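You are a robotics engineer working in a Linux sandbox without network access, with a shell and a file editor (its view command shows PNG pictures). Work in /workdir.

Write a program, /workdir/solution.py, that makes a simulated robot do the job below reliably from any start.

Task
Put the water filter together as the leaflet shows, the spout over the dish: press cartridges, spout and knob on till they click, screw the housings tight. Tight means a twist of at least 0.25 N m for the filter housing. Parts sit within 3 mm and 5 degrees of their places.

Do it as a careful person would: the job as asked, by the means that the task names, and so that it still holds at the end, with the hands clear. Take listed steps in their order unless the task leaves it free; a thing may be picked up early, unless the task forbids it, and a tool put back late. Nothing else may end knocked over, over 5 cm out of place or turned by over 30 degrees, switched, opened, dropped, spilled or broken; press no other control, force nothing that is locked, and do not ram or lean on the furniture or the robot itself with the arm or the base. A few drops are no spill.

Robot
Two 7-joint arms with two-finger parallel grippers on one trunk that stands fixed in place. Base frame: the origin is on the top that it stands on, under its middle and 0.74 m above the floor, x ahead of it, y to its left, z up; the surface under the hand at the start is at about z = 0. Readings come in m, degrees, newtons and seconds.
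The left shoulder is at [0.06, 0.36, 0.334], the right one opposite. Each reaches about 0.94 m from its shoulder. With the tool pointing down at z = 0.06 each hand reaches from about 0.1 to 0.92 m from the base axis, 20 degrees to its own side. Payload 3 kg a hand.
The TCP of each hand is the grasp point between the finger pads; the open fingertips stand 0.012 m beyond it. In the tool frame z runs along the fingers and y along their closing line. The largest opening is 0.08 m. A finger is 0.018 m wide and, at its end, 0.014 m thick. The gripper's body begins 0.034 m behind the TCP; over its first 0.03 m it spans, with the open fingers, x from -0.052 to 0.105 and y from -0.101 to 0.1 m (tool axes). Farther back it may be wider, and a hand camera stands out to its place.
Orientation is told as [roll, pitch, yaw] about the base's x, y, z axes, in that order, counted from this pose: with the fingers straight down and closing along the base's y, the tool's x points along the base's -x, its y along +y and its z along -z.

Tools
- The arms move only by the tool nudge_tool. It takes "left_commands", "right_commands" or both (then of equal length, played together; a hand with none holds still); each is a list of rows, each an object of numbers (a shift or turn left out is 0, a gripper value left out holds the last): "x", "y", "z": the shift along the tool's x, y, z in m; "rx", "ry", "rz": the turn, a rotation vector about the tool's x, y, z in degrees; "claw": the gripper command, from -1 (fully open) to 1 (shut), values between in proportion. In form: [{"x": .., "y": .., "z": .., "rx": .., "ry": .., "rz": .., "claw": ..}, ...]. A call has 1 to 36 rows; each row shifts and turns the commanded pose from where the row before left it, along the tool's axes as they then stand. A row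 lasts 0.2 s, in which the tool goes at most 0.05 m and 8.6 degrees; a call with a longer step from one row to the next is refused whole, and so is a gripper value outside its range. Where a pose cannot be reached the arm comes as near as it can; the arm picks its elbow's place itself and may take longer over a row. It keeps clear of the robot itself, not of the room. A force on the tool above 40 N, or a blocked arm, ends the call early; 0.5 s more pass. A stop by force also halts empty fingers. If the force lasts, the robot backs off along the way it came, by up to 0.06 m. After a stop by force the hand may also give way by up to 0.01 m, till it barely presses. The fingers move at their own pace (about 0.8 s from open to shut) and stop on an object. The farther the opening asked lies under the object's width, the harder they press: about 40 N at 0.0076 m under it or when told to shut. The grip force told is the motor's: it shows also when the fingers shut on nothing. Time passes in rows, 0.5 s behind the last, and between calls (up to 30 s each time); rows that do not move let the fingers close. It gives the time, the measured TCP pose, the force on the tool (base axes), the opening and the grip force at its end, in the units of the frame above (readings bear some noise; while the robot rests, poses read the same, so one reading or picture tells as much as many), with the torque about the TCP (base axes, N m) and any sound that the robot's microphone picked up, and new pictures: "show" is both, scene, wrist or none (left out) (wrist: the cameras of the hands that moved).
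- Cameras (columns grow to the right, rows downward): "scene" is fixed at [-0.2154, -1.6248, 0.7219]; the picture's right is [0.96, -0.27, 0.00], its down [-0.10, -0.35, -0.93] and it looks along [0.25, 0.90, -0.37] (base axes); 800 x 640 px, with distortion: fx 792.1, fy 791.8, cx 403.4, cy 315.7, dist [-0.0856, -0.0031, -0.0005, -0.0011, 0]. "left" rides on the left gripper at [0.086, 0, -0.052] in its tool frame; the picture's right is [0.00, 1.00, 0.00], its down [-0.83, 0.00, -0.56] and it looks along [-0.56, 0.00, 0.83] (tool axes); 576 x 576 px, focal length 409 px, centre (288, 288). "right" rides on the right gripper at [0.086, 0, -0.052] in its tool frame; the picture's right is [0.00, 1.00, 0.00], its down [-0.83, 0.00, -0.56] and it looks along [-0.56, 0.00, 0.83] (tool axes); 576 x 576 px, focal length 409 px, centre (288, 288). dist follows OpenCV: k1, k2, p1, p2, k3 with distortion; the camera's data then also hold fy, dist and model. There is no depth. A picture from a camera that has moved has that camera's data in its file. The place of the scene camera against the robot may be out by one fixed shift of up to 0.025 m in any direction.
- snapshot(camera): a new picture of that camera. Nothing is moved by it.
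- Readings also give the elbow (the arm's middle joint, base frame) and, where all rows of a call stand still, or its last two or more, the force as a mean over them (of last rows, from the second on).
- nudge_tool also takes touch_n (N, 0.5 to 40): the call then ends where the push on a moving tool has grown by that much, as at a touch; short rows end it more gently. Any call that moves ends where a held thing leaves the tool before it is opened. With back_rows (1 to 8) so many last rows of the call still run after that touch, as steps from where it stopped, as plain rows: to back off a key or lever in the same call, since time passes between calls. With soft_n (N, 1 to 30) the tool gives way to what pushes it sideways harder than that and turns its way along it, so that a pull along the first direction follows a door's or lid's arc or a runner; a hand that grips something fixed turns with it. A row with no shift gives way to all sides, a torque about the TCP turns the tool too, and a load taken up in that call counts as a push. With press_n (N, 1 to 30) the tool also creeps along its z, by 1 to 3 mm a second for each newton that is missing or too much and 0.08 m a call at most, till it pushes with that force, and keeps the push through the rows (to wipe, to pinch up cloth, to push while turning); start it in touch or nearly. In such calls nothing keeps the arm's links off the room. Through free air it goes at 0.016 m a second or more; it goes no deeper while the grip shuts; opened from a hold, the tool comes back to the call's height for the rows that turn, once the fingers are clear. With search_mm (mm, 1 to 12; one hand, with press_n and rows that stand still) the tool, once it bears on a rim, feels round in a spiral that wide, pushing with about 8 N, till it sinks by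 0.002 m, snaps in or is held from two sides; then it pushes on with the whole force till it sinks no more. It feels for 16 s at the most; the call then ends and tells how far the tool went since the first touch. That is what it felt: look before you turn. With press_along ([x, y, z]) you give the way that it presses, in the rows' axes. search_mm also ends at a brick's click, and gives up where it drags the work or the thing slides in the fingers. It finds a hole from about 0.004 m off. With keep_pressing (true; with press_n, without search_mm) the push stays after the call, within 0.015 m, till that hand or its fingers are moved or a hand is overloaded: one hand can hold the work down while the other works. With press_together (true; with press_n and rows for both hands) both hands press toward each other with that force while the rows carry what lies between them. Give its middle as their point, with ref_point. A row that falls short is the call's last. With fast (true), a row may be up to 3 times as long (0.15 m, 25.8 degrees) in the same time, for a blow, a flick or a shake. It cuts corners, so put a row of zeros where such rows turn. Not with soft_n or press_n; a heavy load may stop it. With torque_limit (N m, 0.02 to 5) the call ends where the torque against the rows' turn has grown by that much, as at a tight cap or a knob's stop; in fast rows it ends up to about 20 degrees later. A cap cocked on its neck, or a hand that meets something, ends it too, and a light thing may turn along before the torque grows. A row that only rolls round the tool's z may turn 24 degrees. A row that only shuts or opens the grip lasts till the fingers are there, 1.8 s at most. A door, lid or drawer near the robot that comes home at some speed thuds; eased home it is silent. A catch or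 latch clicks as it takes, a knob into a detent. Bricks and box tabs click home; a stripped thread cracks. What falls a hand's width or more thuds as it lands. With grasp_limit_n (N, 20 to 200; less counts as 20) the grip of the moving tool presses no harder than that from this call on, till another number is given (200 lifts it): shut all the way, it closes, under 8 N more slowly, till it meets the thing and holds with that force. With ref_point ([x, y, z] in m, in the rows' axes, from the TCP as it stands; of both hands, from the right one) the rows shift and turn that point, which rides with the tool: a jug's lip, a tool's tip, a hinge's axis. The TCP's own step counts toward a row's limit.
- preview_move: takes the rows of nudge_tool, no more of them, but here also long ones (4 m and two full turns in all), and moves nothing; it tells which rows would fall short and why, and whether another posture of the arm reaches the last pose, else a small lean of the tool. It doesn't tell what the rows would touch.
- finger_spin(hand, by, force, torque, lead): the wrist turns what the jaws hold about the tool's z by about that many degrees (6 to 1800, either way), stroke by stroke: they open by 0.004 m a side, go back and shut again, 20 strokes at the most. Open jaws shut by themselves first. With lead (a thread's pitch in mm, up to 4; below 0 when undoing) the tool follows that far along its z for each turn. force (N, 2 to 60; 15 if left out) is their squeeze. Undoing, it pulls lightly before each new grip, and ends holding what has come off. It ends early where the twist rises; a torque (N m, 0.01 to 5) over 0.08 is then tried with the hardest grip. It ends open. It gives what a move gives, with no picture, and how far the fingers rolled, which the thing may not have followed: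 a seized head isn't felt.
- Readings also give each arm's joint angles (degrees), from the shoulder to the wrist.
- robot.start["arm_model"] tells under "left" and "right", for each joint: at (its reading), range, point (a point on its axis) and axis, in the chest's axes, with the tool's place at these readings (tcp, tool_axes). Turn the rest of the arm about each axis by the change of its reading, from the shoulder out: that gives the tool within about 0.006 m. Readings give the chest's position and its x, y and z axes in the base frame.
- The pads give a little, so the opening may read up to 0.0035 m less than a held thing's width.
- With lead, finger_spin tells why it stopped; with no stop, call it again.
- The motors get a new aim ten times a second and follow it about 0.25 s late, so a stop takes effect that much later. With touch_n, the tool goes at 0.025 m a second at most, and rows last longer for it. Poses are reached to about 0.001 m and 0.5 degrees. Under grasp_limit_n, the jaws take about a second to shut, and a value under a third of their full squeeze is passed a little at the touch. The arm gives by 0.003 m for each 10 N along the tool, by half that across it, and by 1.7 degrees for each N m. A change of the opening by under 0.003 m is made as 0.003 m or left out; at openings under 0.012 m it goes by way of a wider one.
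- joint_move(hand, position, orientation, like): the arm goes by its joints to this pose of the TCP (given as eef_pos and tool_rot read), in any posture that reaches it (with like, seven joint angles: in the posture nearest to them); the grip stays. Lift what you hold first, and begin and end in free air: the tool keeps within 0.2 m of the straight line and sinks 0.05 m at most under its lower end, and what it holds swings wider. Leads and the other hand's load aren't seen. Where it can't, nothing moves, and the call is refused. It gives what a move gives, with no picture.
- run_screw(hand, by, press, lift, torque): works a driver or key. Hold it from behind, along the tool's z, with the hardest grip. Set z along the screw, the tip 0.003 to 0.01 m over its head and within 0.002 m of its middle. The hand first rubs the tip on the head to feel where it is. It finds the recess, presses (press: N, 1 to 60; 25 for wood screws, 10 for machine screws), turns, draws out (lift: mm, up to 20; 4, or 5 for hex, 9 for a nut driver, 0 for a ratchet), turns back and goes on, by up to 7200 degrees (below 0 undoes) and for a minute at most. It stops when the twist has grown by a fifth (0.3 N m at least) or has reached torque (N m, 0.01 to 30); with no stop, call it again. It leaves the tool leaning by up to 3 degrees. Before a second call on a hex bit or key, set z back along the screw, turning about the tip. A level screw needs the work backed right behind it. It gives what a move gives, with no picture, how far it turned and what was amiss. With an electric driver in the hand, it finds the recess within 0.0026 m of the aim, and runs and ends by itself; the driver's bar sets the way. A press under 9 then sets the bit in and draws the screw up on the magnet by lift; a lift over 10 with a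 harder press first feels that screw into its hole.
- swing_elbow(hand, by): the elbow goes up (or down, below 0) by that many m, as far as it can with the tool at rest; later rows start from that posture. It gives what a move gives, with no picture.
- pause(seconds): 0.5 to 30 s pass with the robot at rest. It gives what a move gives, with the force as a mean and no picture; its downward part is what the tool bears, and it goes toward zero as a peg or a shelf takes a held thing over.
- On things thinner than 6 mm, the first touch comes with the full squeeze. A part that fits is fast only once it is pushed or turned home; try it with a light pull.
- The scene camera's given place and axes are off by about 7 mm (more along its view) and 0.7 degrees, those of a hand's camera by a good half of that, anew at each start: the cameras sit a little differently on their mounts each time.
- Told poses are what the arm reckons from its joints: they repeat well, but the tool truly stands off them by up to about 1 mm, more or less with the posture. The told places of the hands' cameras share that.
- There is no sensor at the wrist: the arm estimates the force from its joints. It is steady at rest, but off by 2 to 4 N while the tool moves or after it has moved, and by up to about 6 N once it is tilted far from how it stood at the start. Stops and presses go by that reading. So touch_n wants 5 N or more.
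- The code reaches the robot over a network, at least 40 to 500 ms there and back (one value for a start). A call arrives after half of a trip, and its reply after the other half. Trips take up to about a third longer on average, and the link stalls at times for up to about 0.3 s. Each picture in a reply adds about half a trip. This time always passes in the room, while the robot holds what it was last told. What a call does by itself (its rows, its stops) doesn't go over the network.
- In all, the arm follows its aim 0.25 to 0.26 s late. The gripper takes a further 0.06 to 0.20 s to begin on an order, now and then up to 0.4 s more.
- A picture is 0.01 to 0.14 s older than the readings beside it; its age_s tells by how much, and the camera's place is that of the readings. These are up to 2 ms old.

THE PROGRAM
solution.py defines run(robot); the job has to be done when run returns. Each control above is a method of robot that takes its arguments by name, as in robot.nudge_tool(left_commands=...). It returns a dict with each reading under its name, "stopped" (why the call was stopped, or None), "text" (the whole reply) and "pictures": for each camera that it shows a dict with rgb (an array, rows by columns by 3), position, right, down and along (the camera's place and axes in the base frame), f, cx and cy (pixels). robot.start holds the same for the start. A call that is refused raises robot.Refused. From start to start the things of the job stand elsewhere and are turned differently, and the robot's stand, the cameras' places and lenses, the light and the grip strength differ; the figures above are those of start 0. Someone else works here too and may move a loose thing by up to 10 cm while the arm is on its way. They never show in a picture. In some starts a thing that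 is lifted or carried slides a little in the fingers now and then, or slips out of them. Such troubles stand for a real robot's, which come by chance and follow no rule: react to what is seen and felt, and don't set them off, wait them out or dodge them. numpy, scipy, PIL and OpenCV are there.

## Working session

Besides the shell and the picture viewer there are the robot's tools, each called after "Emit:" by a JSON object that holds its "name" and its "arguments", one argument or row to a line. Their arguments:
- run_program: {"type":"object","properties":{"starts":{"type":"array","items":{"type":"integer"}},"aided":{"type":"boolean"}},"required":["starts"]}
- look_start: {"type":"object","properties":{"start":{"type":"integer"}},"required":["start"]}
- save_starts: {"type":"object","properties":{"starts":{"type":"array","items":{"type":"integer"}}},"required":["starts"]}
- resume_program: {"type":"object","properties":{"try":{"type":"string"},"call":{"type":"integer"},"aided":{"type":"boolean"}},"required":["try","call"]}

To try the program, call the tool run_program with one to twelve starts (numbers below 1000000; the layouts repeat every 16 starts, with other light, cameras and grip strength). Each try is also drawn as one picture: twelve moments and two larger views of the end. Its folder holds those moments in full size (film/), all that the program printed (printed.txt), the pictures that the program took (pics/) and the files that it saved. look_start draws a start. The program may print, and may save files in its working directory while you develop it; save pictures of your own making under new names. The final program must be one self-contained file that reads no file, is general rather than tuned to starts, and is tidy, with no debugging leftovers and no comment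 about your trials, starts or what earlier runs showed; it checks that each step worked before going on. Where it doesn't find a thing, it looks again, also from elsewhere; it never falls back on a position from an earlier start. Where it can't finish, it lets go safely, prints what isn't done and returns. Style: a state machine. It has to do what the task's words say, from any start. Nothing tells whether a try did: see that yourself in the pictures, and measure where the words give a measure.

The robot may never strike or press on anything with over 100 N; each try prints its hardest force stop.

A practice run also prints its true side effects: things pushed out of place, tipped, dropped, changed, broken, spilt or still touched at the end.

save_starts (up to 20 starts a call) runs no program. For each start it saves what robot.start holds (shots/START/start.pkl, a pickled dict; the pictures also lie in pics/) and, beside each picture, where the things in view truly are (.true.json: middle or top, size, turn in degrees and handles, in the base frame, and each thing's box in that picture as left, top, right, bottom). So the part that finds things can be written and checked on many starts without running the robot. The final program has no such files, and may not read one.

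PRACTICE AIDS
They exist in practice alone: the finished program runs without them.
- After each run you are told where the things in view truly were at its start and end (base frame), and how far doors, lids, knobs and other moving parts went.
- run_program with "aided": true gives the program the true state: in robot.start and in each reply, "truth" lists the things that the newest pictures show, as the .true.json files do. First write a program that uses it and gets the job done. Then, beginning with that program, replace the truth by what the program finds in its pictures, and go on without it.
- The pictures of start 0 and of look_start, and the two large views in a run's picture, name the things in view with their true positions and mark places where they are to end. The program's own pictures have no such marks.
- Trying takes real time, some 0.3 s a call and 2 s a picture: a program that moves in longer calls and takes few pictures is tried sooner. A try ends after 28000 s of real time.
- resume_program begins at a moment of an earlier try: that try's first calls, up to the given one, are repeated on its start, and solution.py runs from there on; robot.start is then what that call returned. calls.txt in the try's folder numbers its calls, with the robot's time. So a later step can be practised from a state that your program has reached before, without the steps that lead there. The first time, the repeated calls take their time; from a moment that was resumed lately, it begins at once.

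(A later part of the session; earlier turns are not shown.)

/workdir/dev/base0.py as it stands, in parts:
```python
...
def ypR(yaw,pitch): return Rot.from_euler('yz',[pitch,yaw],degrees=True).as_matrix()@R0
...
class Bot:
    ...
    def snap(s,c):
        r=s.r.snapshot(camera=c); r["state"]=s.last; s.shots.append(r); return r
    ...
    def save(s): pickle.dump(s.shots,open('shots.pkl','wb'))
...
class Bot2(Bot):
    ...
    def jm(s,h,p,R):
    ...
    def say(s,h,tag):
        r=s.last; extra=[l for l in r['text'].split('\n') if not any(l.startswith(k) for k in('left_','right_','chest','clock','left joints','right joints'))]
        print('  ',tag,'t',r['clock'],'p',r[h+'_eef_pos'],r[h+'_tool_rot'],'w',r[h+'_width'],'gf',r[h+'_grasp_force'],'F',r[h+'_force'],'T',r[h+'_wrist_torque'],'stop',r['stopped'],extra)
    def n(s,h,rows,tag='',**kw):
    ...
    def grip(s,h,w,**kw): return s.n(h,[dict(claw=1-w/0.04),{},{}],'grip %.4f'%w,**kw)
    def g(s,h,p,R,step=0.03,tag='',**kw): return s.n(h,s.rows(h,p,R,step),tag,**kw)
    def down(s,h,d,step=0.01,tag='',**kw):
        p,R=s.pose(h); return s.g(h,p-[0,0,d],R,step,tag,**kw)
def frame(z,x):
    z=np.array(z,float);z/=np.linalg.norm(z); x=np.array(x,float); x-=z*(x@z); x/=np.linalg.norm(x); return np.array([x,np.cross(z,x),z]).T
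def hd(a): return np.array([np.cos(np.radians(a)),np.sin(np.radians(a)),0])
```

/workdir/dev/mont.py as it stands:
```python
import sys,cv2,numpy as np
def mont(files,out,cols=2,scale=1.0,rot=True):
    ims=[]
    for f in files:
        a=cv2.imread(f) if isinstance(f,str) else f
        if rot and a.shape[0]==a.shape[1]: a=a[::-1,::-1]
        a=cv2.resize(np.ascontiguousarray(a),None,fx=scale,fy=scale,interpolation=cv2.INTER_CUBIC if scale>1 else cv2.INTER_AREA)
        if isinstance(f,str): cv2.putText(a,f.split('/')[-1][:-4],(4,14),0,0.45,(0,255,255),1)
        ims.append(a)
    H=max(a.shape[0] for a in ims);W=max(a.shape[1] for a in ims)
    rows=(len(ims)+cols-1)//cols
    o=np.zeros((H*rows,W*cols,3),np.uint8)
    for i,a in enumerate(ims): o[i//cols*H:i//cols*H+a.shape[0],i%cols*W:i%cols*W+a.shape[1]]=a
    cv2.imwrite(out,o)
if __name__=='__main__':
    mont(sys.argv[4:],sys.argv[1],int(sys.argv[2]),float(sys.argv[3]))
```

```bash
cd /workdir; head -24 runs/006_start2/printed.txt | cut -c1-230; P=($(ls runs/006_start2/pics/*.png | tail -n +4)); echo ${#P[@]}; python3 dev/mont.py v/a.png 4 0.6 ${P[@]:0:12}
```

```text
left jm [0.35 0.55 0.4 ] err [-0.5 -0.2  0.1] [-0.2 -0.   0.1] dq [ 0. -0. -0.  0. -0.  0.  0.] dt 1.9 wall 1.0 None
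right jm [0.207 0.16  0.14 ] err [0.5 0.  0.1] [ 0.1  0.1 -0. ] dq [ 0.  0. -0. -0. -0.  0. -0.] dt 3.2 wall 1.7 None
   grip 0.0700 t 7.6 p [0.2076, 0.16, 0.1402] [-0.1, 0.1, 60.0] w 0.0698 gf 0.0 F [-0.8, 0.4, -0.8] T [0.02, -0.03, -0.14] stop None []
    t 9.4 p [0.2063, 0.1606, 0.0135] [-0.1, 0.1, 60.0] w 0.0698 gf 0.2 F [-1.0, -1.8, 0.4] T [0.29, -0.13, -0.29] stop None []
   grip 0.0660 t 10.8 p [0.2062, 0.1605, 0.0134] [-0.1, 0.1, 60.0] w 0.0659 gf 0.0 F [-1.1, -1.9, 0.3] T [0.29, -0.13, -0.26] stop None []
   grip 0.0575 t 13.8 p [0.2063, 0.1605, 0.0134] [-0.1, 0.1, 60.0] w 0.0587 gf 0.0 F [-1.1, -1.8, 0.4] T [0.3, -0.13, -0.25] stop None []
   grip 0.0540 t 15.9 p [0.2063, 0.1605, 0.0135] [-0.1, 0.1, 60.0] w 0.0536 gf 1.2 F [-1.2, -1.8, 1.0] T [0.27, -0.14, -0.27] stop None []
   grip 0.0500 t 18.5 p [0.2062, 0.1605, 0.0136] [-0.1, 0.1, 60.0] w 0.0482 gf 1.6 F [-1.0, -1.8, 0.3] T [0.29, -0.14, -0.26] stop None []
   grip 0.0450 t 21.8 p [0.206, 0.1604, 0.0136] [-0.1, 0.1, 60.0] w 0.0439 gf 2.3 F [-1.5, -1.0, -0.4] T [0.12, -0.12, -0.24] stop None []
   grip 0.0660 t 24.2 p [0.2061, 0.1604, 0.0136] [-0.2, 0.1, 60.0] w 0.0662 gf 0.1 F [-1.3, -0.9, -0.3] T [0.11, -0.09, -0.23] stop None []
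   grip 0.0560 t 27.1 p [0.2061, 0.1604, 0.0136] [-0.1, 0.1, 60.0] w 0.0562 gf 1.0 F [-1.5, -0.9, -0.6] T [0.13, -0.11, -0.23] stop None []
    t 29.1 p [0.2073, 0.1592, 0.1001] [0.4, -0.2, 60.1] w 0.0562 gf 2.1 F [-1.4, 0.6, -1.1] T [-0.04, -0.17, -0.22] stop None []
    t 32.0 p [0.4178, 0.171, 0.1005] [-0.5, -0.1, -0.4] w 0.0558 gf 0.1 F [-0.9, 1.9, 0.0] T [0.03, 0.03, -0.04] stop None []
    t 33.3 p [0.4177, 0.1704, 0.0678] [0.2, 0.0, 0.3] w 0.0558 gf 0.1 F [-1.1, 0.3, -0.3] T [-0.13, -0.15, -0.1] stop None []
    t 36.4 p [0.4185, 0.1706, 0.0424] [0.2, 0.0, 0.3] w 0.0558 gf 0.0 F [-1.1, 0.3, 0.6] T [0.05, -0.25, -0.25] stop stopped in row 7 (right hand): the force on the tool changed by as much as was asked; the commanded pose now lies
   grip 0.0700 t 38.8 p [0.4185, 0.1706, 0.0424] [0.2, 0.0, 0.3] w 0.0698 gf 0.1 F [-1.2, 0.4, 0.5] T [0.05, -0.22, -0.24] stop None []
    t 40.2 p [0.4171, 0.1704, 0.1204] [0.1, 0.0, -0.2] w 0.0698 gf 0.0 F [0.3, 0.4, -0.7] T [-0.11, -0.06, -0.21] stop None []
right jm [0.295 0.059 0.14 ] err [ 0.4 -0.6  0.1] [-0.3  0.1  0.2] dq [ 0. -0. -0.  0.  1. -0. -0.] dt 2.5 wall 0.9 None
   grip 0.0700 t 44.1 p [0.2956, 0.0587, 0.14] [0.2, 0.2, -0.2] w 0.0698 gf 0.0 F [-0.6, 1.8, -0.6] T [-0.33, 0.11, -0.27] stop None []
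    t 46.0 p [0.2945, 0.0588, 0.0131] [-0.1, 0.0, 0.1] w 0.0698 gf 0.1 F [-0.2, -0.6, 0.0] T [0.1, 0.01, -0.13] stop None []
   grip 0.0660 t 47.4 p [0.2951, 0.0583, 0.013] [-0.1, 0.0, 0.1] w 0.0659 gf 0.1 F [-0.2, -0.8, 0.2] T [0.07, 0.03, -0.1] stop None []
   grip 0.0570 t 49.0 p [0.2951, 0.0583, 0.013] [-0.1, 0.0, 0.1] w 0.0569 gf 0.6 F [-0.1, -0.9, 0.5] T [0.06, 0.04, -0.11] stop None []
    t 50.5 p [0.2947, 0.0588, 0.1003] [-0.1, 0.0, 0.1] w 0.0569 gf 0.0 F [0.5, 1.3, -2.1] T [-0.23, 0.23, -0.12] stop None []
    t 52.9 p [0.4181, 0.0868, 0.1002] [-0.2, 0.1, 0.1] w 0.0569 gf 0.1 F [-0.7, 0.2, 0.9] T [0.12, -0.01, -0.11] stop None []
19
```

View /workdir/v/a.png

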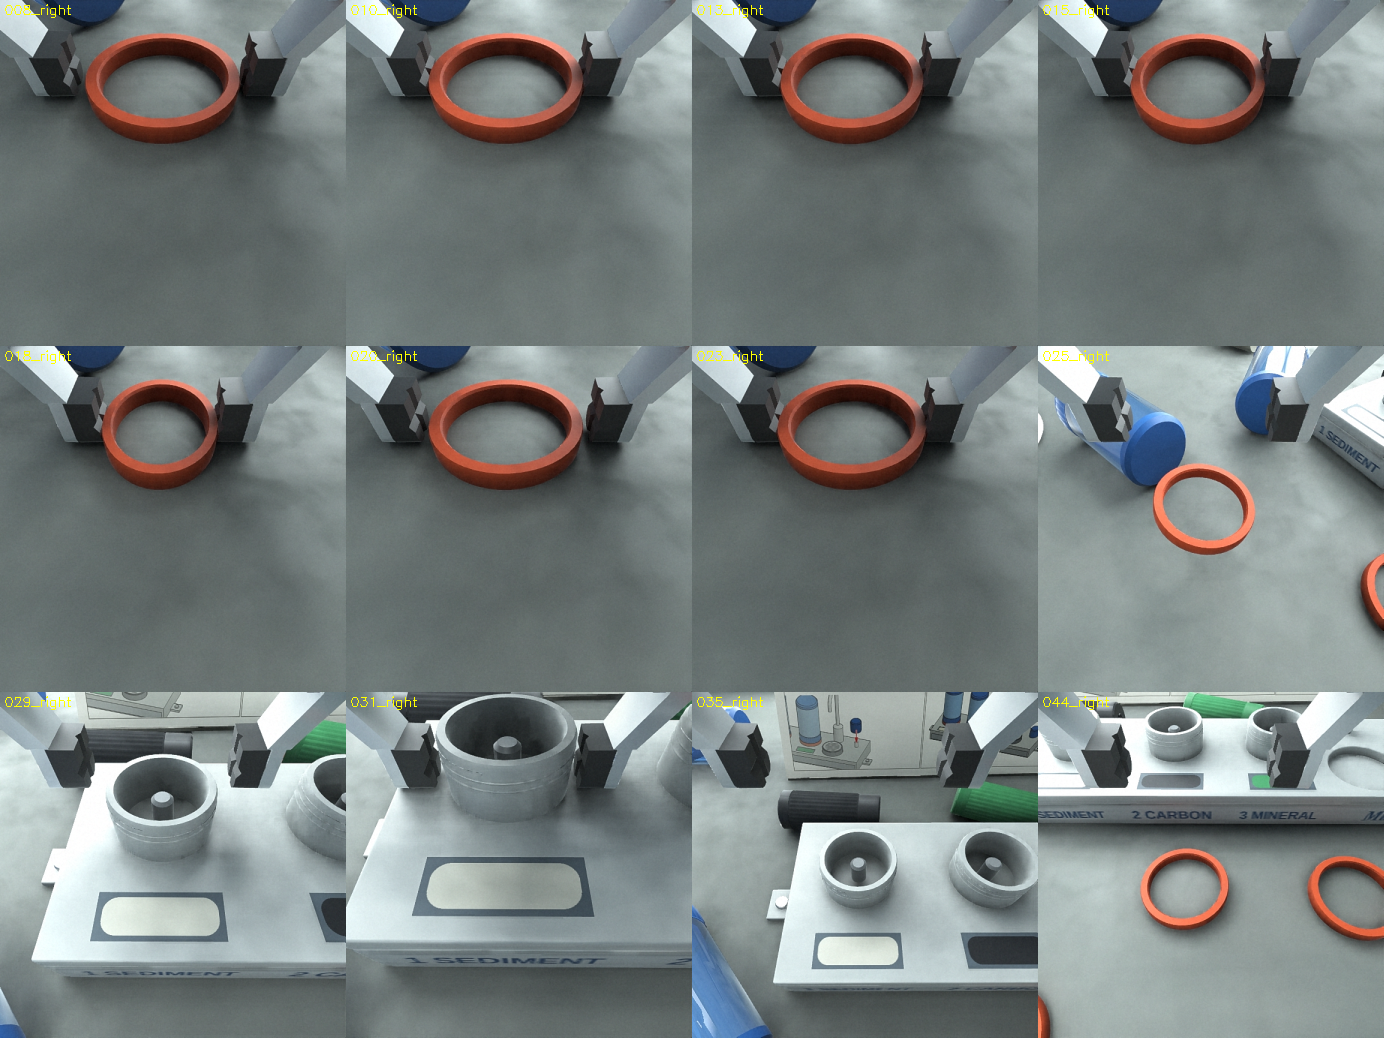

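```bash
cd /workdir; sed -i "s/'stop',r\['stopped'\],extra)/extra)/" dev/base0.py; cat dev/base0.py > solution.py; cat >> solution.py <<'E'
def run(robot):
    b=Bot2(robot); B=np.array([0.4097,0.0306,0]); h='right'
    b.jm('left',[0.35,0.55,0.40],ypR(0,0))
    for k,(c,z) in enumerate([((0.207,0.16),0.015),((0.295,0.059),0.016),((0.285,-0.042),0.017)]):
        R=ypR(0,0) if k else ypR(60,0)
        p=np.array([*c,0])-R[:,1]*0.0262
        b.jm(h,p+[0,0,0.12],R); b.grip(h,0.024); b.g(h,p+[0,0,z+0.01],R); b.g(h,p+[0,0,z],R,0.004)
        b.grip(h,0); b.snap(h)
        b.g(h,p+[0,0,0.1],R,0.015); b.snap(h)
        R=ypR(0,0); t=B+[0.008,0.14-0.085*k,0]-R[:,1]*0.0262
        b.g(h,t+[0,0,0.10],R); b.g(h,t+[0,0,0.073],R); b.g(h,t+[0,0,0.073],R); b.snap(h)
        b.g(h,t+[0,0,0.0652],R,0.002); b.snap(h)
        b.grip(h,0.016); b.snap(h); b.g(h,t+[0,0,0.12],R); b.snap(h)
    b.jm(h,[0.35,-0.45,0.4],ypR(0,0))
    b.save()
E
```

```text
(no output)
```

Emit:
{"name": "run_program", "arguments": {
  "starts": [2]
}}

```text
start 2: the program ran to its end; ended at 75 s after 56 calls; force stops 0; side effects: none; picture: runs/007_start2/film.png
truly, at the start (base frame, m): seal ring middle [0.295, 0.059, 0.004], turned -179.0 degrees; seal ring middle [0.207, 0.16, 0.004], turned -176.0 degrees; seal ring middle [0.285, -0.042, 0.004], turned 69.0 degrees; drip dish middle [0.227, -0.223, 0.01], turned 39.0 degrees; sediment cartridge middle [0.393, 0.419, 0.017], turned -68.0 degrees; filter housing middle [0.344, 0.264, 0.028], turned 43.0 degrees; carbon cartridge middle [0.492, 0.195, 0.017], turned 86.0 degrees; filter housing middle [0.192, 0.27, 0.028], turned 107.0 degrees; mineral cartridge middle [0.499, 0.04, 0.017], turned 158.0 degrees; filter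 housing middle [0.596, 0.344, 0.028], turned 89.0 degrees; spout middle [0.36, -0.396, 0.009], turned 144.0 degrees; tap knob middle [0.594, -0.237, 0.013], turned -81.0 degrees; leaflet middle [0.659, 0.042, 0.133], turned -88.0 degrees; spout rest middle [0.406, -0.293, 0.014], turned -91.0 degrees
truly, at the end (base frame, m): seal ring middle [0.418, 0.084, 0.034], turned 179.0 degrees; seal ring middle [0.418, 0.169, 0.034], turned 119.0 degrees; seal ring middle [0.419, -0.001, 0.034], turned 69.0 degrees; drip dish middle [0.227, -0.223, 0.01], turned 39.0 degrees; sediment cartridge middle [0.393, 0.419, 0.017], turned -68.0 degrees; filter housing middle [0.344, 0.264, 0.028], turned 43.0 degrees; carbon cartridge middle [0.492, 0.195, 0.017], turned 86.0 degrees; filter housing middle [0.192, 0.27, 0.028], turned 107.0 degrees; mineral cartridge middle [0.499, 0.04, 0.017], turned 158.0 degrees; filter housing middle [0.596, 0.344, 0.028], turned 89.0 degrees; spout middle [0.36, -0.396, 0.009], turned 144.0 degrees; tap knob middle [0.594, -0.237, 0.013], turned -81.0 degrees; spout rest middle [0.406, -0.293, 0.014], turned -91.0 degrees
.2954, 0.0332, 0.0168] [0.0, 0.1, -0.1] w 0.0054 gf 35.8 F [-0.6, 0.8, -0.7] T [-0.07, -0.08, -0.14] []
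    t 38.7 p [0.2948, 0.0318, 0.0998] [0.0, 0.1, 0.0] w 0.005 gf 35.9 F [0.3, -0.1, -1.0] T [-0.06, 0.03, -0.22] []
    t 41.1 p [0.418, 0.0603, 0.1002] [-0.1, 0.0, 0.1] w 0.005 gf 36.1 F [0.5, -0.3, -0.9] T [-0.13, 0.2, -0.1] []
    t 42.1 p [0.4172, 0.0587, 0.0728] [-0.1, -0.1, 0.1] w 0.0054 gf 36.3 F [-0.1, 0.5, -0.6] T [0.02, 0.13, -0.04] []
    t 43.2 p [0.4177, 0.0597, 0.0727] [-0.1, -0.1, 0.0] w 0.005 gf 35.6 F [0.7, -0.1, -1.5] T [0.09, 0.17, -0.15] []
    t 45.3 p [0.4184, 0.0592, 0.066] [-0.1, -0.1, 0.0] w 0.005 gf 35.8 F [-0.4, 0.9, -0.8] T [-0.03, -0.04, -0.12] []
   grip 0.0160 t 47.5 p [0.4184, 0.0592, 0.066] [-0.1, -0.1, 0.0] w 0.0162 gf 0.1 F [-0.4, 0.9, -0.7] T [-0.03, -0.05, -0.14] []
    t 49.1 p [0.4176, 0.0593, 0.1197] [0.3, 0.2, -0.1] w 0.0162 gf 0.0 F [-0.5, 0.5, -2.5] T [-0.19, -0.02, -0.09] []
right jm [ 0.285 -0.068  0.12 ] err [-0.2 -0.1  0. ] [-0.2  0.  -0.2] dq [ 3.  0. -3.  0. -0. -0. -0.] dt 2.6 wall 1.1 None
   grip 0.0240 t 53.5 p [0.2848, -0.0682, 0.1199] [0.1, 0.1, 0.2] w 0.0241 gf 0.0 F [-0.2, 0.6, 1.0] T [0.04, 0.24, -0.17] []
    t 55.1 p [0.2854, -0.0687, 0.0271] [-0.1, 0.2, -0.3] w 0.0241 gf 0.1 F [-0.7, -0.3, -0.4] T [0.06, 0.04, 0.03] []
    t 56.6 p [0.285, -0.0671, 0.0171] [-0.2, -0.3, 0.2] w 0.0241 gf 0.0 F [0.5, 1.4, -0.9] T [-0.12, 0.13, 0.08] []
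   grip 0.0000 t 58.2 p [0.285, -0.0672, 0.0172] [-0.2, -0.3, 0.2] w 0.0054 gf 35.7 F [0.5, 1.4, -0.9] T [-0.1, 0.13, 0.05] []
    t 60.7 p [0.285, -0.0692, 0.0999] [0.0, 0.1, 0.1] w 0.0054 gf 36.2 F [0.0, 1.4, -0.6] T [0.05, -0.09, -0.33] []
    t 63.1 p [0.418, -0.026, 0.1] [0.3, 0.0, -0.1] w 0.0054 gf 35.3 F [-1.0, 1.3, -0.5] T [-0.07, -0.16, -0.33] []
    t 64.2 p [0.418, -0.0252, 0.0733] [-0.2, 0.1, -0.1] w 0.0054 gf 36.2 F [0.6, 0.8, -0.7] T [0.11, 0.17, -0.13] []
    t 65.2 p [0.4174, -0.0258, 0.0732] [0.3, -0.1, -0.1] w 0.0054 gf 35.5 F [0.3, 1.1, -0.6] T [0.05, 0.04, -0.15] []
    t 67.5 p [0.4174, -0.0258, 0.0648] [-0.2, 0.1, -0.1] w 0.0054 gf 35.9 F [-0.5, -0.2, -0.6] T [0.06, -0.03, -0.05] []
   grip 0.0160 t 69.8 p [0.4175, -0.0259, 0.065] [-0.2, 0.1, -0.1] w 0.0162 gf 0.1 F [-0.6, -0.3, -0.5] T [0.07, -0.04, -0.03] []
    t 71.5 p [0.4175, -0.0262, 0.1202] [0.1, -0.2, 0.1] w 0.0162 gf 0.1 F [-0.7, 0.1, -0.4] T [0.07, 0.02, -0.44] []
right jm [ 0.35 -0.45  0.4 ] err [-0.3  0.1  0.2] [-0.  -0.2 -0.2] dq [ 0. -0. -0.  0. -0. -0.  0.] dt 3.4 wall 1.4 None
```

```bash
cd /workdir; D=$(ls -d runs/* | tail -1); head -26 $D/printed.txt | cut -c1-200; P=($(ls $D/pics/*.png | tail -n +4)); python3 dev/mont.py v/a.png 6 0.45 ${P[@]}; tail -1 $D/calls.txt
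```

```text
left jm [0.35 0.55 0.4 ] err [-0.5 -0.2  0.1] [-0.2 -0.   0.1] dq [ 0. -0. -0.  0. -0.  0.  0.] dt 1.9 wall 1.0 None
right jm [0.23  0.147 0.12 ] err [ 0.5  0.2 -0.3] [-0.2  0.2  0. ] dq [-1.  0.  1. -0. -0.  0.  0.] dt 3.1 wall 1.6 None
   grip 0.0240 t 7.9 p [0.2299, 0.1472, 0.1201] [0.2, 0.2, 60.0] w 0.0241 gf 0.0 F [-0.2, 0.7, -1.2] T [0.06, 0.01, -0.24] []
    t 9.5 p [0.2297, 0.1464, 0.0246] [-0.3, -0.1, 60.0] w 0.0241 gf 0.1 F [-1.7, -1.5, 0.4] T [0.26, -0.1, -0.29] []
    t 11.0 p [0.2295, 0.1475, 0.0152] [0.2, -0.1, 59.9] w 0.0241 gf 0.1 F [0.4, -0.9, -0.6] T [0.13, 0.04, -0.17] []
   grip 0.0000 t 12.9 p [0.2295, 0.1473, 0.0152] [0.2, -0.1, 59.9] w 0.005 gf 35.7 F [0.5, -1.0, -0.6] T [0.12, 0.07, -0.17] []
    t 15.5 p [0.2298, 0.1467, 0.1002] [0.2, -0.1, 59.9] w 0.005 gf 36.2 F [-0.4, -0.1, -1.3] T [-0.03, -0.22, -0.13] []
    t 18.4 p [0.4184, 0.1454, 0.1009] [-0.2, -0.2, 0.4] w 0.005 gf 36.2 F [-0.1, 0.0, 0.1] T [-0.08, 0.05, -0.13] []
    t 19.4 p [0.4175, 0.144, 0.0721] [-0.1, -0.2, -0.1] w 0.005 gf 36.4 F [-0.4, 0.6, 0.1] T [-0.06, 0.0, -0.11] []
    t 20.5 p [0.4179, 0.1448, 0.0732] [0.0, 0.3, -0.1] w 0.005 gf 36.7 F [-1.0, 1.4, 0.4] T [-0.16, -0.18, -0.19] []
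    t 23.0 p [0.4173, 0.1443, 0.0649] [-0.1, -0.2, -0.2] w 0.005 gf 35.6 F [-1.8, 1.0, 1.2] T [-0.12, -0.19, -0.27] []
   grip 0.0160 t 25.2 p [0.4176, 0.1445, 0.065] [-0.1, -0.2, -0.1] w 0.0162 gf 0.1 F [-0.9, 1.1, 1.4] T [-0.07, -0.15, -0.27] []
    t 26.9 p [0.4175, 0.144, 0.12] [0.3, 0.1, -0.2] w 0.0162 gf 0.1 F [-0.4, 0.9, -1.4] T [-0.01, -0.19, -0.21] []
right jm [0.295 0.033 0.12 ] err [-0.2 -0.3 -0.2] [-0.2 -0.1  0.1] dq [ 2. -0. -2.  0.  0. -0. -0.] dt 2.6 wall 1.1 None
   grip 0.0240 t 31.1 p [0.2949, 0.0328, 0.1201] [0.1, -0.1, -0.1] w 0.0241 gf 0.1 F [-0.8, 1.0, 1.2] T [0.05, -0.06, -0.17] []
    t 32.8 p [0.2943, 0.0329, 0.0255] [0.0, 0.1, 0.0] w 0.0241 gf 0.1 F [0.0, 0.7, 0.4] T [-0.18, -0.01, -0.01] []
    t 34.3 p [0.2954, 0.0333, 0.0167] [0.0, 0.1, -0.1] w 0.0241 gf 0.1 F [-0.6, 0.9, -0.7] T [-0.04, -0.08, -0.14] []
   grip 0.0000 t 36.1 p [0.2954, 0.0332, 0.0168] [0.0, 0.1, -0.1] w 0.0054 gf 35.8 F [-0.6, 0.8, -0.7] T [-0.07, -0.08, -0.14] []
    t 38.7 p [0.2948, 0.0318, 0.0998] [0.0, 0.1, 0.0] w 0.005 gf 35.9 F [0.3, -0.1, -1.0] T [-0.06, 0.03, -0.22] []
    t 41.1 p [0.418, 0.0603, 0.1002] [-0.1, 0.0, 0.1] w 0.005 gf 36.1 F [0.5, -0.3, -0.9] T [-0.13, 0.2, -0.1] []
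    t 42.1 p [0.4172, 0.0587, 0.0728] [-0.1, -0.1, 0.1] w 0.0054 gf 36.3 F [-0.1, 0.5, -0.6] T [0.02, 0.13, -0.04] []
    t 43.2 p [0.4177, 0.0597, 0.0727] [-0.1, -0.1, 0.0] w 0.005 gf 35.6 F [0.7, -0.1, -1.5] T [0.09, 0.17, -0.15] []
    t 45.3 p [0.4184, 0.0592, 0.066] [-0.1, -0.1, 0.0] w 0.005 gf 35.8 F [-0.4, 0.9, -0.8] T [-0.03, -0.04, -0.12] []
   grip 0.0160 t 47.5 p [0.4184, 0.0592, 0.066] [-0.1, -0.1, 0.0] w 0.0162 gf 0.1 F [-0.4, 0.9, -0.7] T [-0.03, -0.05, -0.14] []
    t 49.1 p [0.4176, 0.0593, 0.1197] [0.3, 0.2, -0.1] w 0.0162 gf 0.0 F [-0.5, 0.5, -2.5] T [-0.19, -0.02, -0.09] []
right jm [ 0.285 -0.068  0.12 ] err [-0.2 -0.1  0. ] [-0.2  0.  -0.2] dq [ 3.  0. -3.  0. -0. -0. -0.] dt 2.6 wall 1.1 None
56 74.9 s joint_move
```

View /workdir/v/a.png

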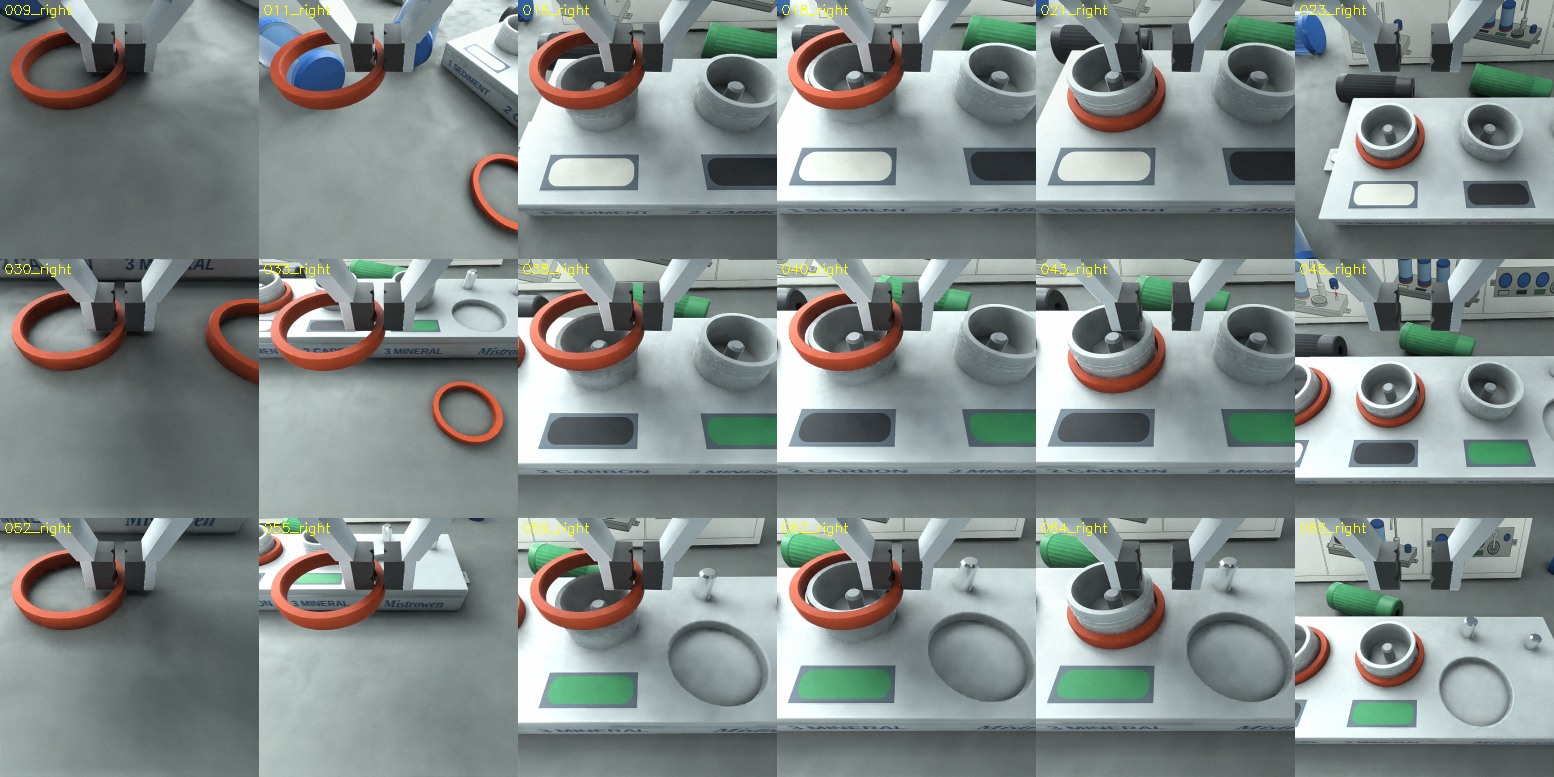

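```bash
cd /workdir
cat >> dev/base0.py <<'E'
class Bot3(Bot2):
    cmd=None
    def pose(s,h):
        m=Bot2.pose(s,h)
        if s.cmd and s.cmd[0]==h and not s.last['stopped'] and np.linalg.norm(s.cmd[1]-m[0])<0.002: return s.cmd[1:]
        return m
    def g(s,h,p,R,step=0.03,tag='',**kw):
        r=Bot2.g(s,h,p,R,step,tag,**kw); s.cmd=(h,np.array(p,float),R); return r
    def jm(s,h,p,R):
        s.cmd=None; r=Bot2.jm(s,h,p,R); s.cmd=(h,np.array(p,float),R); return r
    def call(s,h,name,**kw):
        s.cmd=None; s.last=getattr(s.r,name)(**kw); s.say(h,name)
def standup(b,h,c,yaw,L,r,th,at,nyaw):
    a=hd(yaw); U=np.array([0,0,1.]); t=np.radians(th)
    R=frame(-U*np.cos(t)-a*np.sin(t),-a); p=np.array([*c,r+0.002])+a*(L/2-0.016)
    b.jm(h,p+[0,0,0.15],R); b.grip(h,0.08); b.g(h,p-R[:,2]*0.05,R); b.snap(h); b.g(h,p,R,0.015,touch_n=8); b.grip(h,0); b.snap(h)
    b.g(h,p+[0,0,0.15],R)
    n=hd(nyaw); R=frame(n*np.cos(t)-U*np.sin(t),-U); p=np.array([*at,L-0.016])-n*0.002
    b.jm(h,p+[0,0,0.1],R); b.snap(h); b.g(h,p+[0,0,0.008],R); b.g(h,p-[0,0,0.005],R,0.002,touch_n=6); b.snap(h)
    b.grip(h,0.08); b.g(h,p-R[:,2]*0.08,R); b.snap(h); b.g(h,p-R[:,2]*0.08+[0,0,0.06],R)
E
cat dev/base0.py > solution.py; cat >> solution.py <<'E'
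def run(robot):
    b=Bot3(robot); B=np.array([0.41,0.0295,0]); h='left'; at=(0.47,0.50)
    standup(b,h,(0.393,0.419),-68,0.085,0.017,42,at,100)
    R=ypR(0,0); b.jm(h,[*at,0.17],R); b.snap(h); b.g(h,[*at,0.075],R); b.grip(h,0); b.snap(h); b.g(h,[*at,0.17],R)
    t=B+[0.008,0.14,0]; b.g(h,t+[0,0,0.17],R); b.g(h,t+[0,0,0.132],R); b.snap(h)
    b.g(h,t+[0,0,0.10],R,0.002,touch_n=6); b.snap(h)
    for f in (10,15,20,25,30): b.n(h,[{}]*6,'press %d'%f,press_n=f)
    b.snap(h); b.down(h,-0.004,0.001,'pull',touch_n=5)
    b.grip(h,0.08); b.g(h,t+[0,0,0.2],R); b.snap(h)
    standup(b,h,(0.344,0.264),-137,0.098,0.028,42,at,100)
    R=ypR(0,0); b.jm(h,[*at,0.19],R); b.snap(h); b.g(h,[*at,0.092],R); b.grip(h,0); b.snap(h); b.g(h,[*at,0.235],R)
    b.g(h,t+[0,0,0.235],R); b.snap(h); b.g(h,t+[0,0,0.16],R,0.015); b.snap(h); b.g(h,t+[0,0,0.12],R,0.002,touch_n=6); b.snap(h)
    b.save()
E
```

```text
(no output)
```

Emit:
{"name": "resume_program", "arguments": {
  "try": "007_start2",
  "call": 56
}}

```text
start 2: the program crashed; ended at 154 s after 50 calls; force stops 0; side effects: wf housing0 is still touched; picture: runs/008_start2/film.png
truly, at the start (base frame, m): seal ring middle [0.295, 0.059, 0.004], turned -179.0 degrees; seal ring middle [0.207, 0.16, 0.004], turned -176.0 degrees; seal ring middle [0.285, -0.042, 0.004], turned 69.0 degrees; drip dish middle [0.227, -0.223, 0.01], turned 39.0 degrees; sediment cartridge middle [0.393, 0.419, 0.017], turned -68.0 degrees; filter housing middle [0.344, 0.264, 0.028], turned 43.0 degrees; carbon cartridge middle [0.492, 0.195, 0.017], turned 86.0 degrees; filter housing middle [0.192, 0.27, 0.028], turned 107.0 degrees; mineral cartridge middle [0.499, 0.04, 0.017], turned 158.0 degrees; filter housing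 middle [0.596, 0.344, 0.028], turned 89.0 degrees; spout middle [0.36, -0.396, 0.009], turned 144.0 degrees; tap knob middle [0.594, -0.237, 0.013], turned -81.0 degrees; leaflet middle [0.659, 0.042, 0.133], turned -88.0 degrees; spout rest middle [0.406, -0.293, 0.014], turned -91.0 degrees
truly, at the end (base frame, m): seal ring middle [0.418, 0.084, 0.034], turned 179.0 degrees; seal ring middle [0.418, 0.169, 0.034], turned 119.0 degrees; seal ring middle [0.419, -0.001, 0.034], turned 69.0 degrees; drip dish middle [0.227, -0.223, 0.01], turned 39.0 degrees; sediment cartridge middle [0.419, 0.17, 0.073], turned -80.0 degrees; filter housing middle [0.351, 0.272, 0.151], turned 99.0 degrees; carbon cartridge middle [0.492, 0.195, 0.017], turned 86.0 degrees; filter housing middle [0.192, 0.27, 0.028], turned 107.0 degrees; mineral cartridge middle [0.499, 0.04, 0.017], turned 158.0 degrees; filter housing middle [0.596, 0.344, 0.028], turned 89.0 degrees; spout middle [0.36, -0.396, 0.009], turned 144.0 degrees; tap knob middle [0.594, -0.237, 0.013], turned -81.0 degrees; leaflet middle [0.659, 0.042, 0.133], turned -88.0 degrees; spout rest middle [0.406, -0.293, 0.014], turned -91.0 degrees
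 0.1] []
    t 147.1 p [0.3121, 0.2337, 0.0427] [0.2, 42.3, -136.8] w 0.0799 gf 0.0 F [-2.2, -0.6, 4.9] T [-0.38, -0.17, -0.13] ["stopped in row 4 (left hand): the force on the tool changed by as much as was asked; the commanded pose now lies on the row's line, as far along as the tool got"]
   grip 0.0000 t 148.9 p [0.3121, 0.2336, 0.0427] [-0.4, 42.2, -137.1] w 0.0544 gf 35.7 F [-0.8, -0.2, 1.8] T [-0.23, -0.05, -0.1] []
    t 151.8 p [0.3187, 0.2412, 0.1662] [0.2, 42.2, -136.9] w 0.0544 gf 35.9 F [-1.9, -0.8, -0.8] T [-0.03, -0.3, -0.03] ["left hand out of reach, approached as far as the arm can: row 5 (row 5: the arm would meet the robot's body; short by 0.014 m and 0.0 degrees)"]
refused it found no way there; nothing moved
    t 153.8 p [0.3186, 0.2413, 0.1661] [0.3, 42.2, -136.9] w 0.0544 gf 35.7 F [-1.9, -0.7, -0.8] T [-0.05, -0.29, -0.02] ["left hand out of reach, approached as far as the arm can: row 1 (row 1: the arm would meet the robot's body; short by 0.017 m and 8.0 degrees)"]
Traceback (most recent call last):
  File "solution.py", line 148, in run
    standup(b,h,(0.344,0.264),-137,0.098,0.028,42,at,100)
    ~~~~~~~^^^^^^^^^^^^^^^^^^^^^^^^^^^^^^^^^^^^^^^^^^^^^^
  File "solution.py", line 137, in standup
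    b.jm(h,p+[0,0,0.1],R); b.snap(h); b.g(h,p+[0,0,0.008],R); b.g(h,p-[0,0,0.005],R,0.002,touch_n=6); b.snap(h)
                                                              ~~~^^^^^^^^^^^^^^^^^^^^^^^^^^^^^^^^^^^
  File "solution.py", line 126, in g
    r=Bot2.g(s,h,p,R,step,tag,**kw); s.cmd=(h,np.array(p,float),R); return r
  File "solution.py", line 113, in g
    def g(s,h,p,R,step=0.03,tag='',**kw): return s.n(h,s.rows(h,p,R,step),tag,**kw)
                                                 ~~~^^^^^^^^^^^^^^^^^^^^^^^^^^^^^^^
  File "solution.py", line 111, in n
    s.last=s.r.nudge_tool(**{h+'_commands':[{k:float(v) for k,v in r.items()} for r in rows]},**kw); s.say(h,tag); return s.last
           ~~~~~~~~~~~~~~^^^^^^^^^^^^^^^^^^^^^^^^^^^^^^^^^^^^^^^^^^^^^^^^^^^^^^^^^^^^^^^^^^^^^^^^^^
Refused: the rows must be a list of 1 to 36 entries
```

```bash
cd /workdir; D=$(ls -d runs/* | tail -1); head -32 $D/printed.txt | cut -c1-330; P=($(ls $D/pics/*_left.png | tail -n +2)); python3 dev/mont.py v/a.png 6 0.45 ${P[@]}; tail -1 $D/calls.txt
```

```text
left jm [0.403 0.394 0.169] err [ 0.1 -0.1  0.3] [0.  0.  0.1] dq [ 1.  0. -1.  0.  0.  0. -0.] dt 2.1 wall 0.9 None
   grip 0.0800 t 78.4 p [0.4027, 0.3945, 0.1693] [0.1, 42.0, -68.0] w 0.0799 gf 0.1 F [-0.8, -1.1, 2.6] T [-0.04, -0.2, -0.04] []
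    t 80.0 p [0.4158, 0.3628, 0.0557] [0.1, 42.2, -67.9] w 0.0799 gf 0.0 F [-1.2, -0.6, 3.7] T [-0.26, -0.18, 0.04] []
    t 83.4 p [0.4032, 0.3942, 0.0187] [0.1, 42.0, -68.0] w 0.0799 gf 0.0 F [0.5, -3.3, 1.3] T [0.03, -0.04, -0.07] []
   grip 0.0000 t 85.4 p [0.4029, 0.3943, 0.0187] [0.1, 42.0, -68.0] w 0.0335 gf 36.3 F [0.6, -2.8, 0.3] T [0.08, -0.08, -0.12] []
    t 87.8 p [0.4028, 0.3944, 0.1694] [0.0, 41.9, -68.0] w 0.0335 gf 35.9 F [-0.2, -0.5, 1.6] T [0.06, -0.23, -0.07] []
refused it found no way there; nothing moved
    t 95.5 p [0.4703, 0.4984, 0.0762] [0.1, -48.1, 99.6] w 0.0335 gf 36.1 F [1.4, -2.2, 0.4] T [0.06, 0.06, 0.16] []
    t 97.6 p [0.4706, 0.498, 0.0692] [0.3, -48.1, 99.4] w 0.0335 gf 36.7 F [0.1, -1.7, 1.3] T [-0.17, 0.02, 0.18] ["stopped in row 6 (left hand): the force on the tool changed by as much as was asked; the commanded pose now lies on the row's line, as far along as the tool got"]
   grip 0.0800 t 100.0 p [0.4706, 0.4979, 0.069] [0.2, -48.0, 99.8] w 0.0799 gf 0.1 F [0.4, -1.4, 0.6] T [-0.1, 0.0, 0.13] []
    t 101.4 p [0.4804, 0.439, 0.1225] [0.2, -48.0, 99.8] w 0.0799 gf 0.1 F [-0.1, -0.7, -0.9] T [-0.11, -0.05, -0.07] []
    t 103.1 p [0.4801, 0.4395, 0.1827] [0.2, -47.9, 99.7] w 0.0799 gf 0.1 F [-0.2, -1.5, 0.3] T [-0.16, -0.22, 0.03] []
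left jm [0.47 0.5  0.17] err [-0.3  0.4 -0.5] [0.  0.3 0. ] dq [-3.  0.  3. -0.  0.  0. -0.] dt 4.2 wall 1.9 None
    t 109.5 p [0.4705, 0.5005, 0.0743] [0.0, 0.2, 0.0] w 0.0799 gf 0.1 F [-0.7, 0.1, 3.2] T [0.13, 0.04, -0.19] []
   grip 0.0000 t 111.5 p [0.4701, 0.4993, 0.0743] [0.0, 0.2, 0.1] w 0.0335 gf 36.3 F [-0.8, -0.5, 2.8] T [0.11, 0.06, -0.19] []
    t 113.7 p [0.4693, 0.5004, 0.1708] [0.0, 0.2, 0.1] w 0.0335 gf 35.5 F [-0.5, -1.2, -0.6] T [0.13, -0.06, -0.03] []
    t 116.9 p [0.4187, 0.1698, 0.1696] [0.0, 0.3, 0.1] w 0.0335 gf 36.1 F [-0.5, 1.9, 1.6] T [-0.13, -0.23, 0.19] []
    t 118.1 p [0.4189, 0.1703, 0.1318] [-0.1, -0.1, 0.0] w 0.0335 gf 36.3 F [1.8, 0.8, 1.4] T [-0.07, 0.2, 0.09] []
    t 121.3 p [0.4183, 0.1701, 0.117] [-0.1, 0.0, 0.0] w 0.0335 gf 35.9 F [0.1, -1.8, 1.4] T [0.14, 0.1, 0.11] ["stopped in row 9 (left hand): the force on the tool changed by as much as was asked; the commanded pose now lies on the row's line, as far along as the tool got"]
   press 10 t 123.9 p [0.4188, 0.1695, 0.1145] [0.1, 0.1, 0.0] w 0.0335 gf 36.3 F [-2.7, 0.1, 9.4] T [0.18, 0.24, 0.15] []
   press 15 t 126.0 p [0.4189, 0.1701, 0.1099] [0.0, 0.0, 0.0] w 0.0335 gf 35.9 F [-2.8, 1.8, 14.8] T [0.08, 0.21, 0.0] []
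   press 20 t 128.0 p [0.4195, 0.1699, 0.1087] [0.0, 0.0, 0.0] w 0.0335 gf 35.9 F [-3.5, 2.0, 20.6] T [0.15, 0.27, -0.07] []
   press 25 t 130.1 p [0.4199, 0.1699, 0.1054] [0.1, 0.0, 0.0] w 0.0335 gf 36.0 F [-4.1, 3.5, 20.5] T [0.1, 0.15, -0.12] []
   press 30 t 132.1 p [0.4199, 0.1699, 0.1045] [0.1, -0.4, 0.0] w 0.0335 gf 35.9 F [-5.9, 4.9, 29.7] T [0.12, 0.02, -0.06] ['heard: snap']
   pull t 133.7 p [0.4198, 0.1699, 0.1045] [0.1, -0.5, -0.1] w 0.0335 gf 35.7 F [-1.2, 1.3, 1.8] T [0.0, -0.18, -0.06] ["stopped in row 1 (left hand): the force on the tool changed by as much as was asked; the commanded pose now lies on the row's line, as far along as the tool got"]
   grip 0.0800 t 135.7 p [0.4198, 0.1698, 0.1045] [0.1, -0.5, -0.1] w 0.0799 gf 0.1 F [-1.0, 0.8, 1.6] T [-0.05, -0.13, -0.03] []
    t 137.3 p [0.4175, 0.1696, 0.2004] [-0.2, 0.0, -0.1] w 0.0799 gf 0.1 F [0.5, -1.4, -0.3] T [0.18, 0.08, -0.14] []
refused it found no way there; nothing moved
   grip 0.0800 t 139.6 p [0.4177, 0.1695, 0.2001] [-0.2, 0.0, -0.1] w 0.0799 gf 0.1 F [0.6, -1.4, -0.2] T [0.17, 0.09, -0.15] []
    t 144.1 p [0.2958, 0.2187, 0.0669] [0.1, 41.9, -137.0] w 0.0799 gf 0.0 F [-0.4, -1.4, 1.4] T [0.01, -0.27, 0.1] []
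    t 147.1 p [0.3121, 0.2337, 0.0427] [0.2, 42.3, -136.8] w 0.0799 gf 0.0 F [-2.2, -0.6, 4.9] T [-0.38, -0.17, -0.13] ["stopped in row 4 (left hand): the force on the tool changed by as much as was asked; the commanded pose now lies on the row's line, as far along as the tool got"]
   grip 0.0000 t 148.9 p [0.3121, 0.2336, 0.0427] [-0.4, 42.2, -137.1] w 0.0544 gf 35.7 F [-0.8, -0.2, 1.8] T [-0.23, -0.05, -0.1] []
102 153.8 s nudge_tool
```

View /workdir/v/a.png

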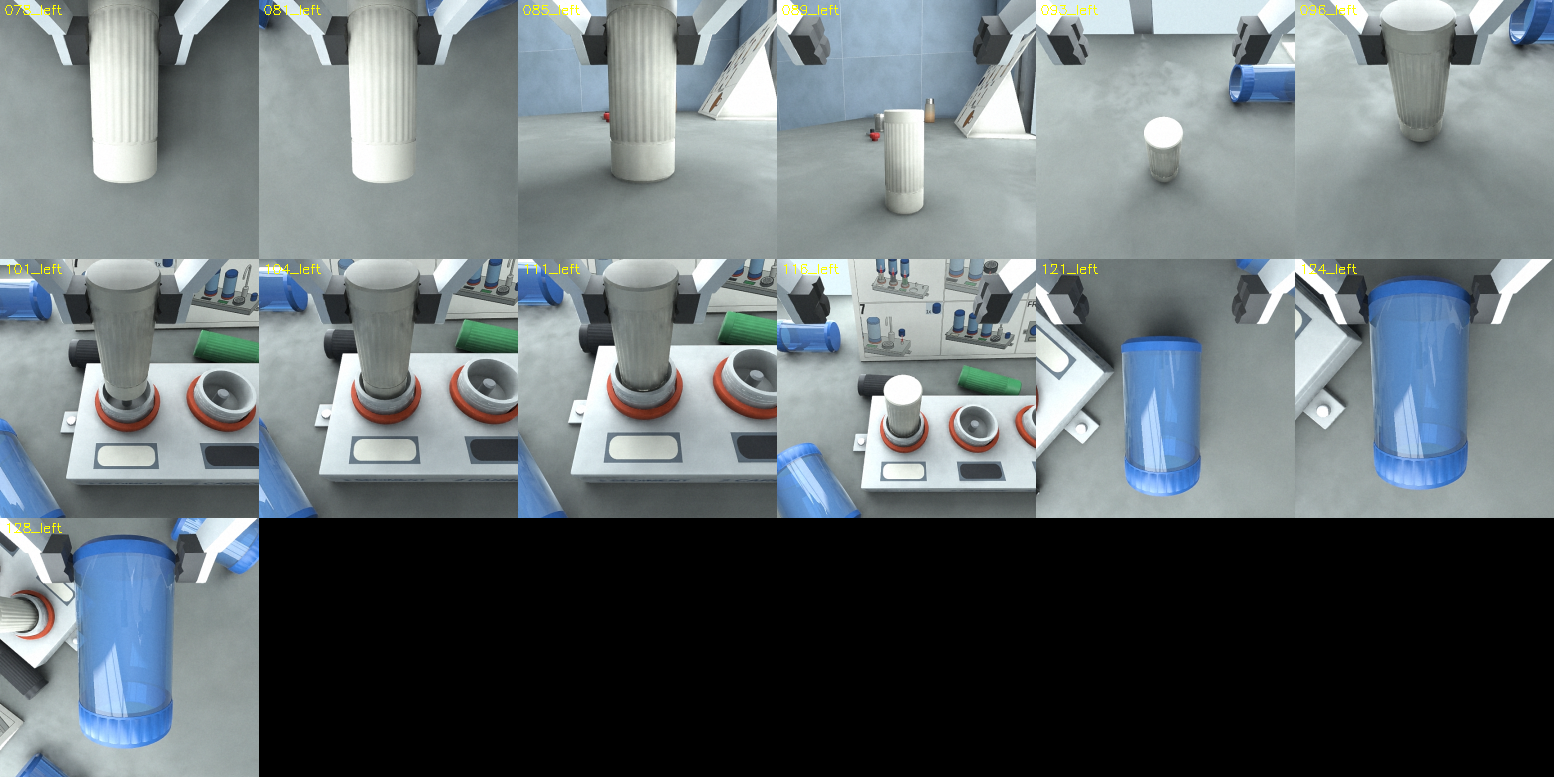

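```bash
cd /workdir; tail -8 runs/008_start2/calls.txt; cat dev/base0.py > solution.py; cat >> solution.py <<'E'
def run(robot):
    b=Bot3(robot); B=np.array([0.41,0.0295,0]); h='left'; at=(0.47,0.50); U=np.array([0,0,1.]); th=np.radians(42)
    p,R=b.pose(h)
    print(robot.preview_move(left_commands=[dict(z=-0.1)]))
    b.g(h,[0.5,0.33,0.25],R); b.g(h,[0.5,0.4,0.25],ypR(-30,0))
    n=hd(80); R=frame(n*np.cos(th)-U*np.sin(th),-U); p=np.array([*at,0.09])-n*0.011
    b.g(h,p+[0,0,0.05],R); b.g(h,p-[0,0,0.02],R,0.003,touch_n=6); b.snap(h)
    b.grip(h,0.08); p,R=b.pose(h); b.g(h,p-R[:,2]*0.08,R); b.g(h,p-R[:,2]*0.08+[0,0,0.06],R)
    t=B+[0.008,0.14,0]
    R=ypR(0,0); b.jm(h,[*at,0.19],R); b.snap(h); b.g(h,[*at,0.092],R); b.grip(h,0); b.grip(h,0.075); R=ypR(90,0); b.g(h,[*at,0.092],R); b.grip(h,0); b.snap(h); b.g(h,[*at,0.235],R)
    b.g(h,t+[0,0,0.235],R); b.snap(h); b.g(h,t+[0,0,0.16],R,0.015); b.snap(h); b.g(h,t+[0,0,0.12],R,0.002,touch_n=6); b.snap(h)
    b.call(h,'finger_spin',hand=h,by=1000,force=15,torque=0.35,lead=3); print(b.last['text']); b.snap(h)
    b.save()
E
```

```text
95 144.1 s nudge_tool
96 144.4 s snapshot
97 147.1 s nudge_tool
98 148.9 s nudge_tool
99 149.3 s snapshot
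100 151.8 s nudge_tool
101 152.6 s snapshot
102 153.8 s nudge_tool
```

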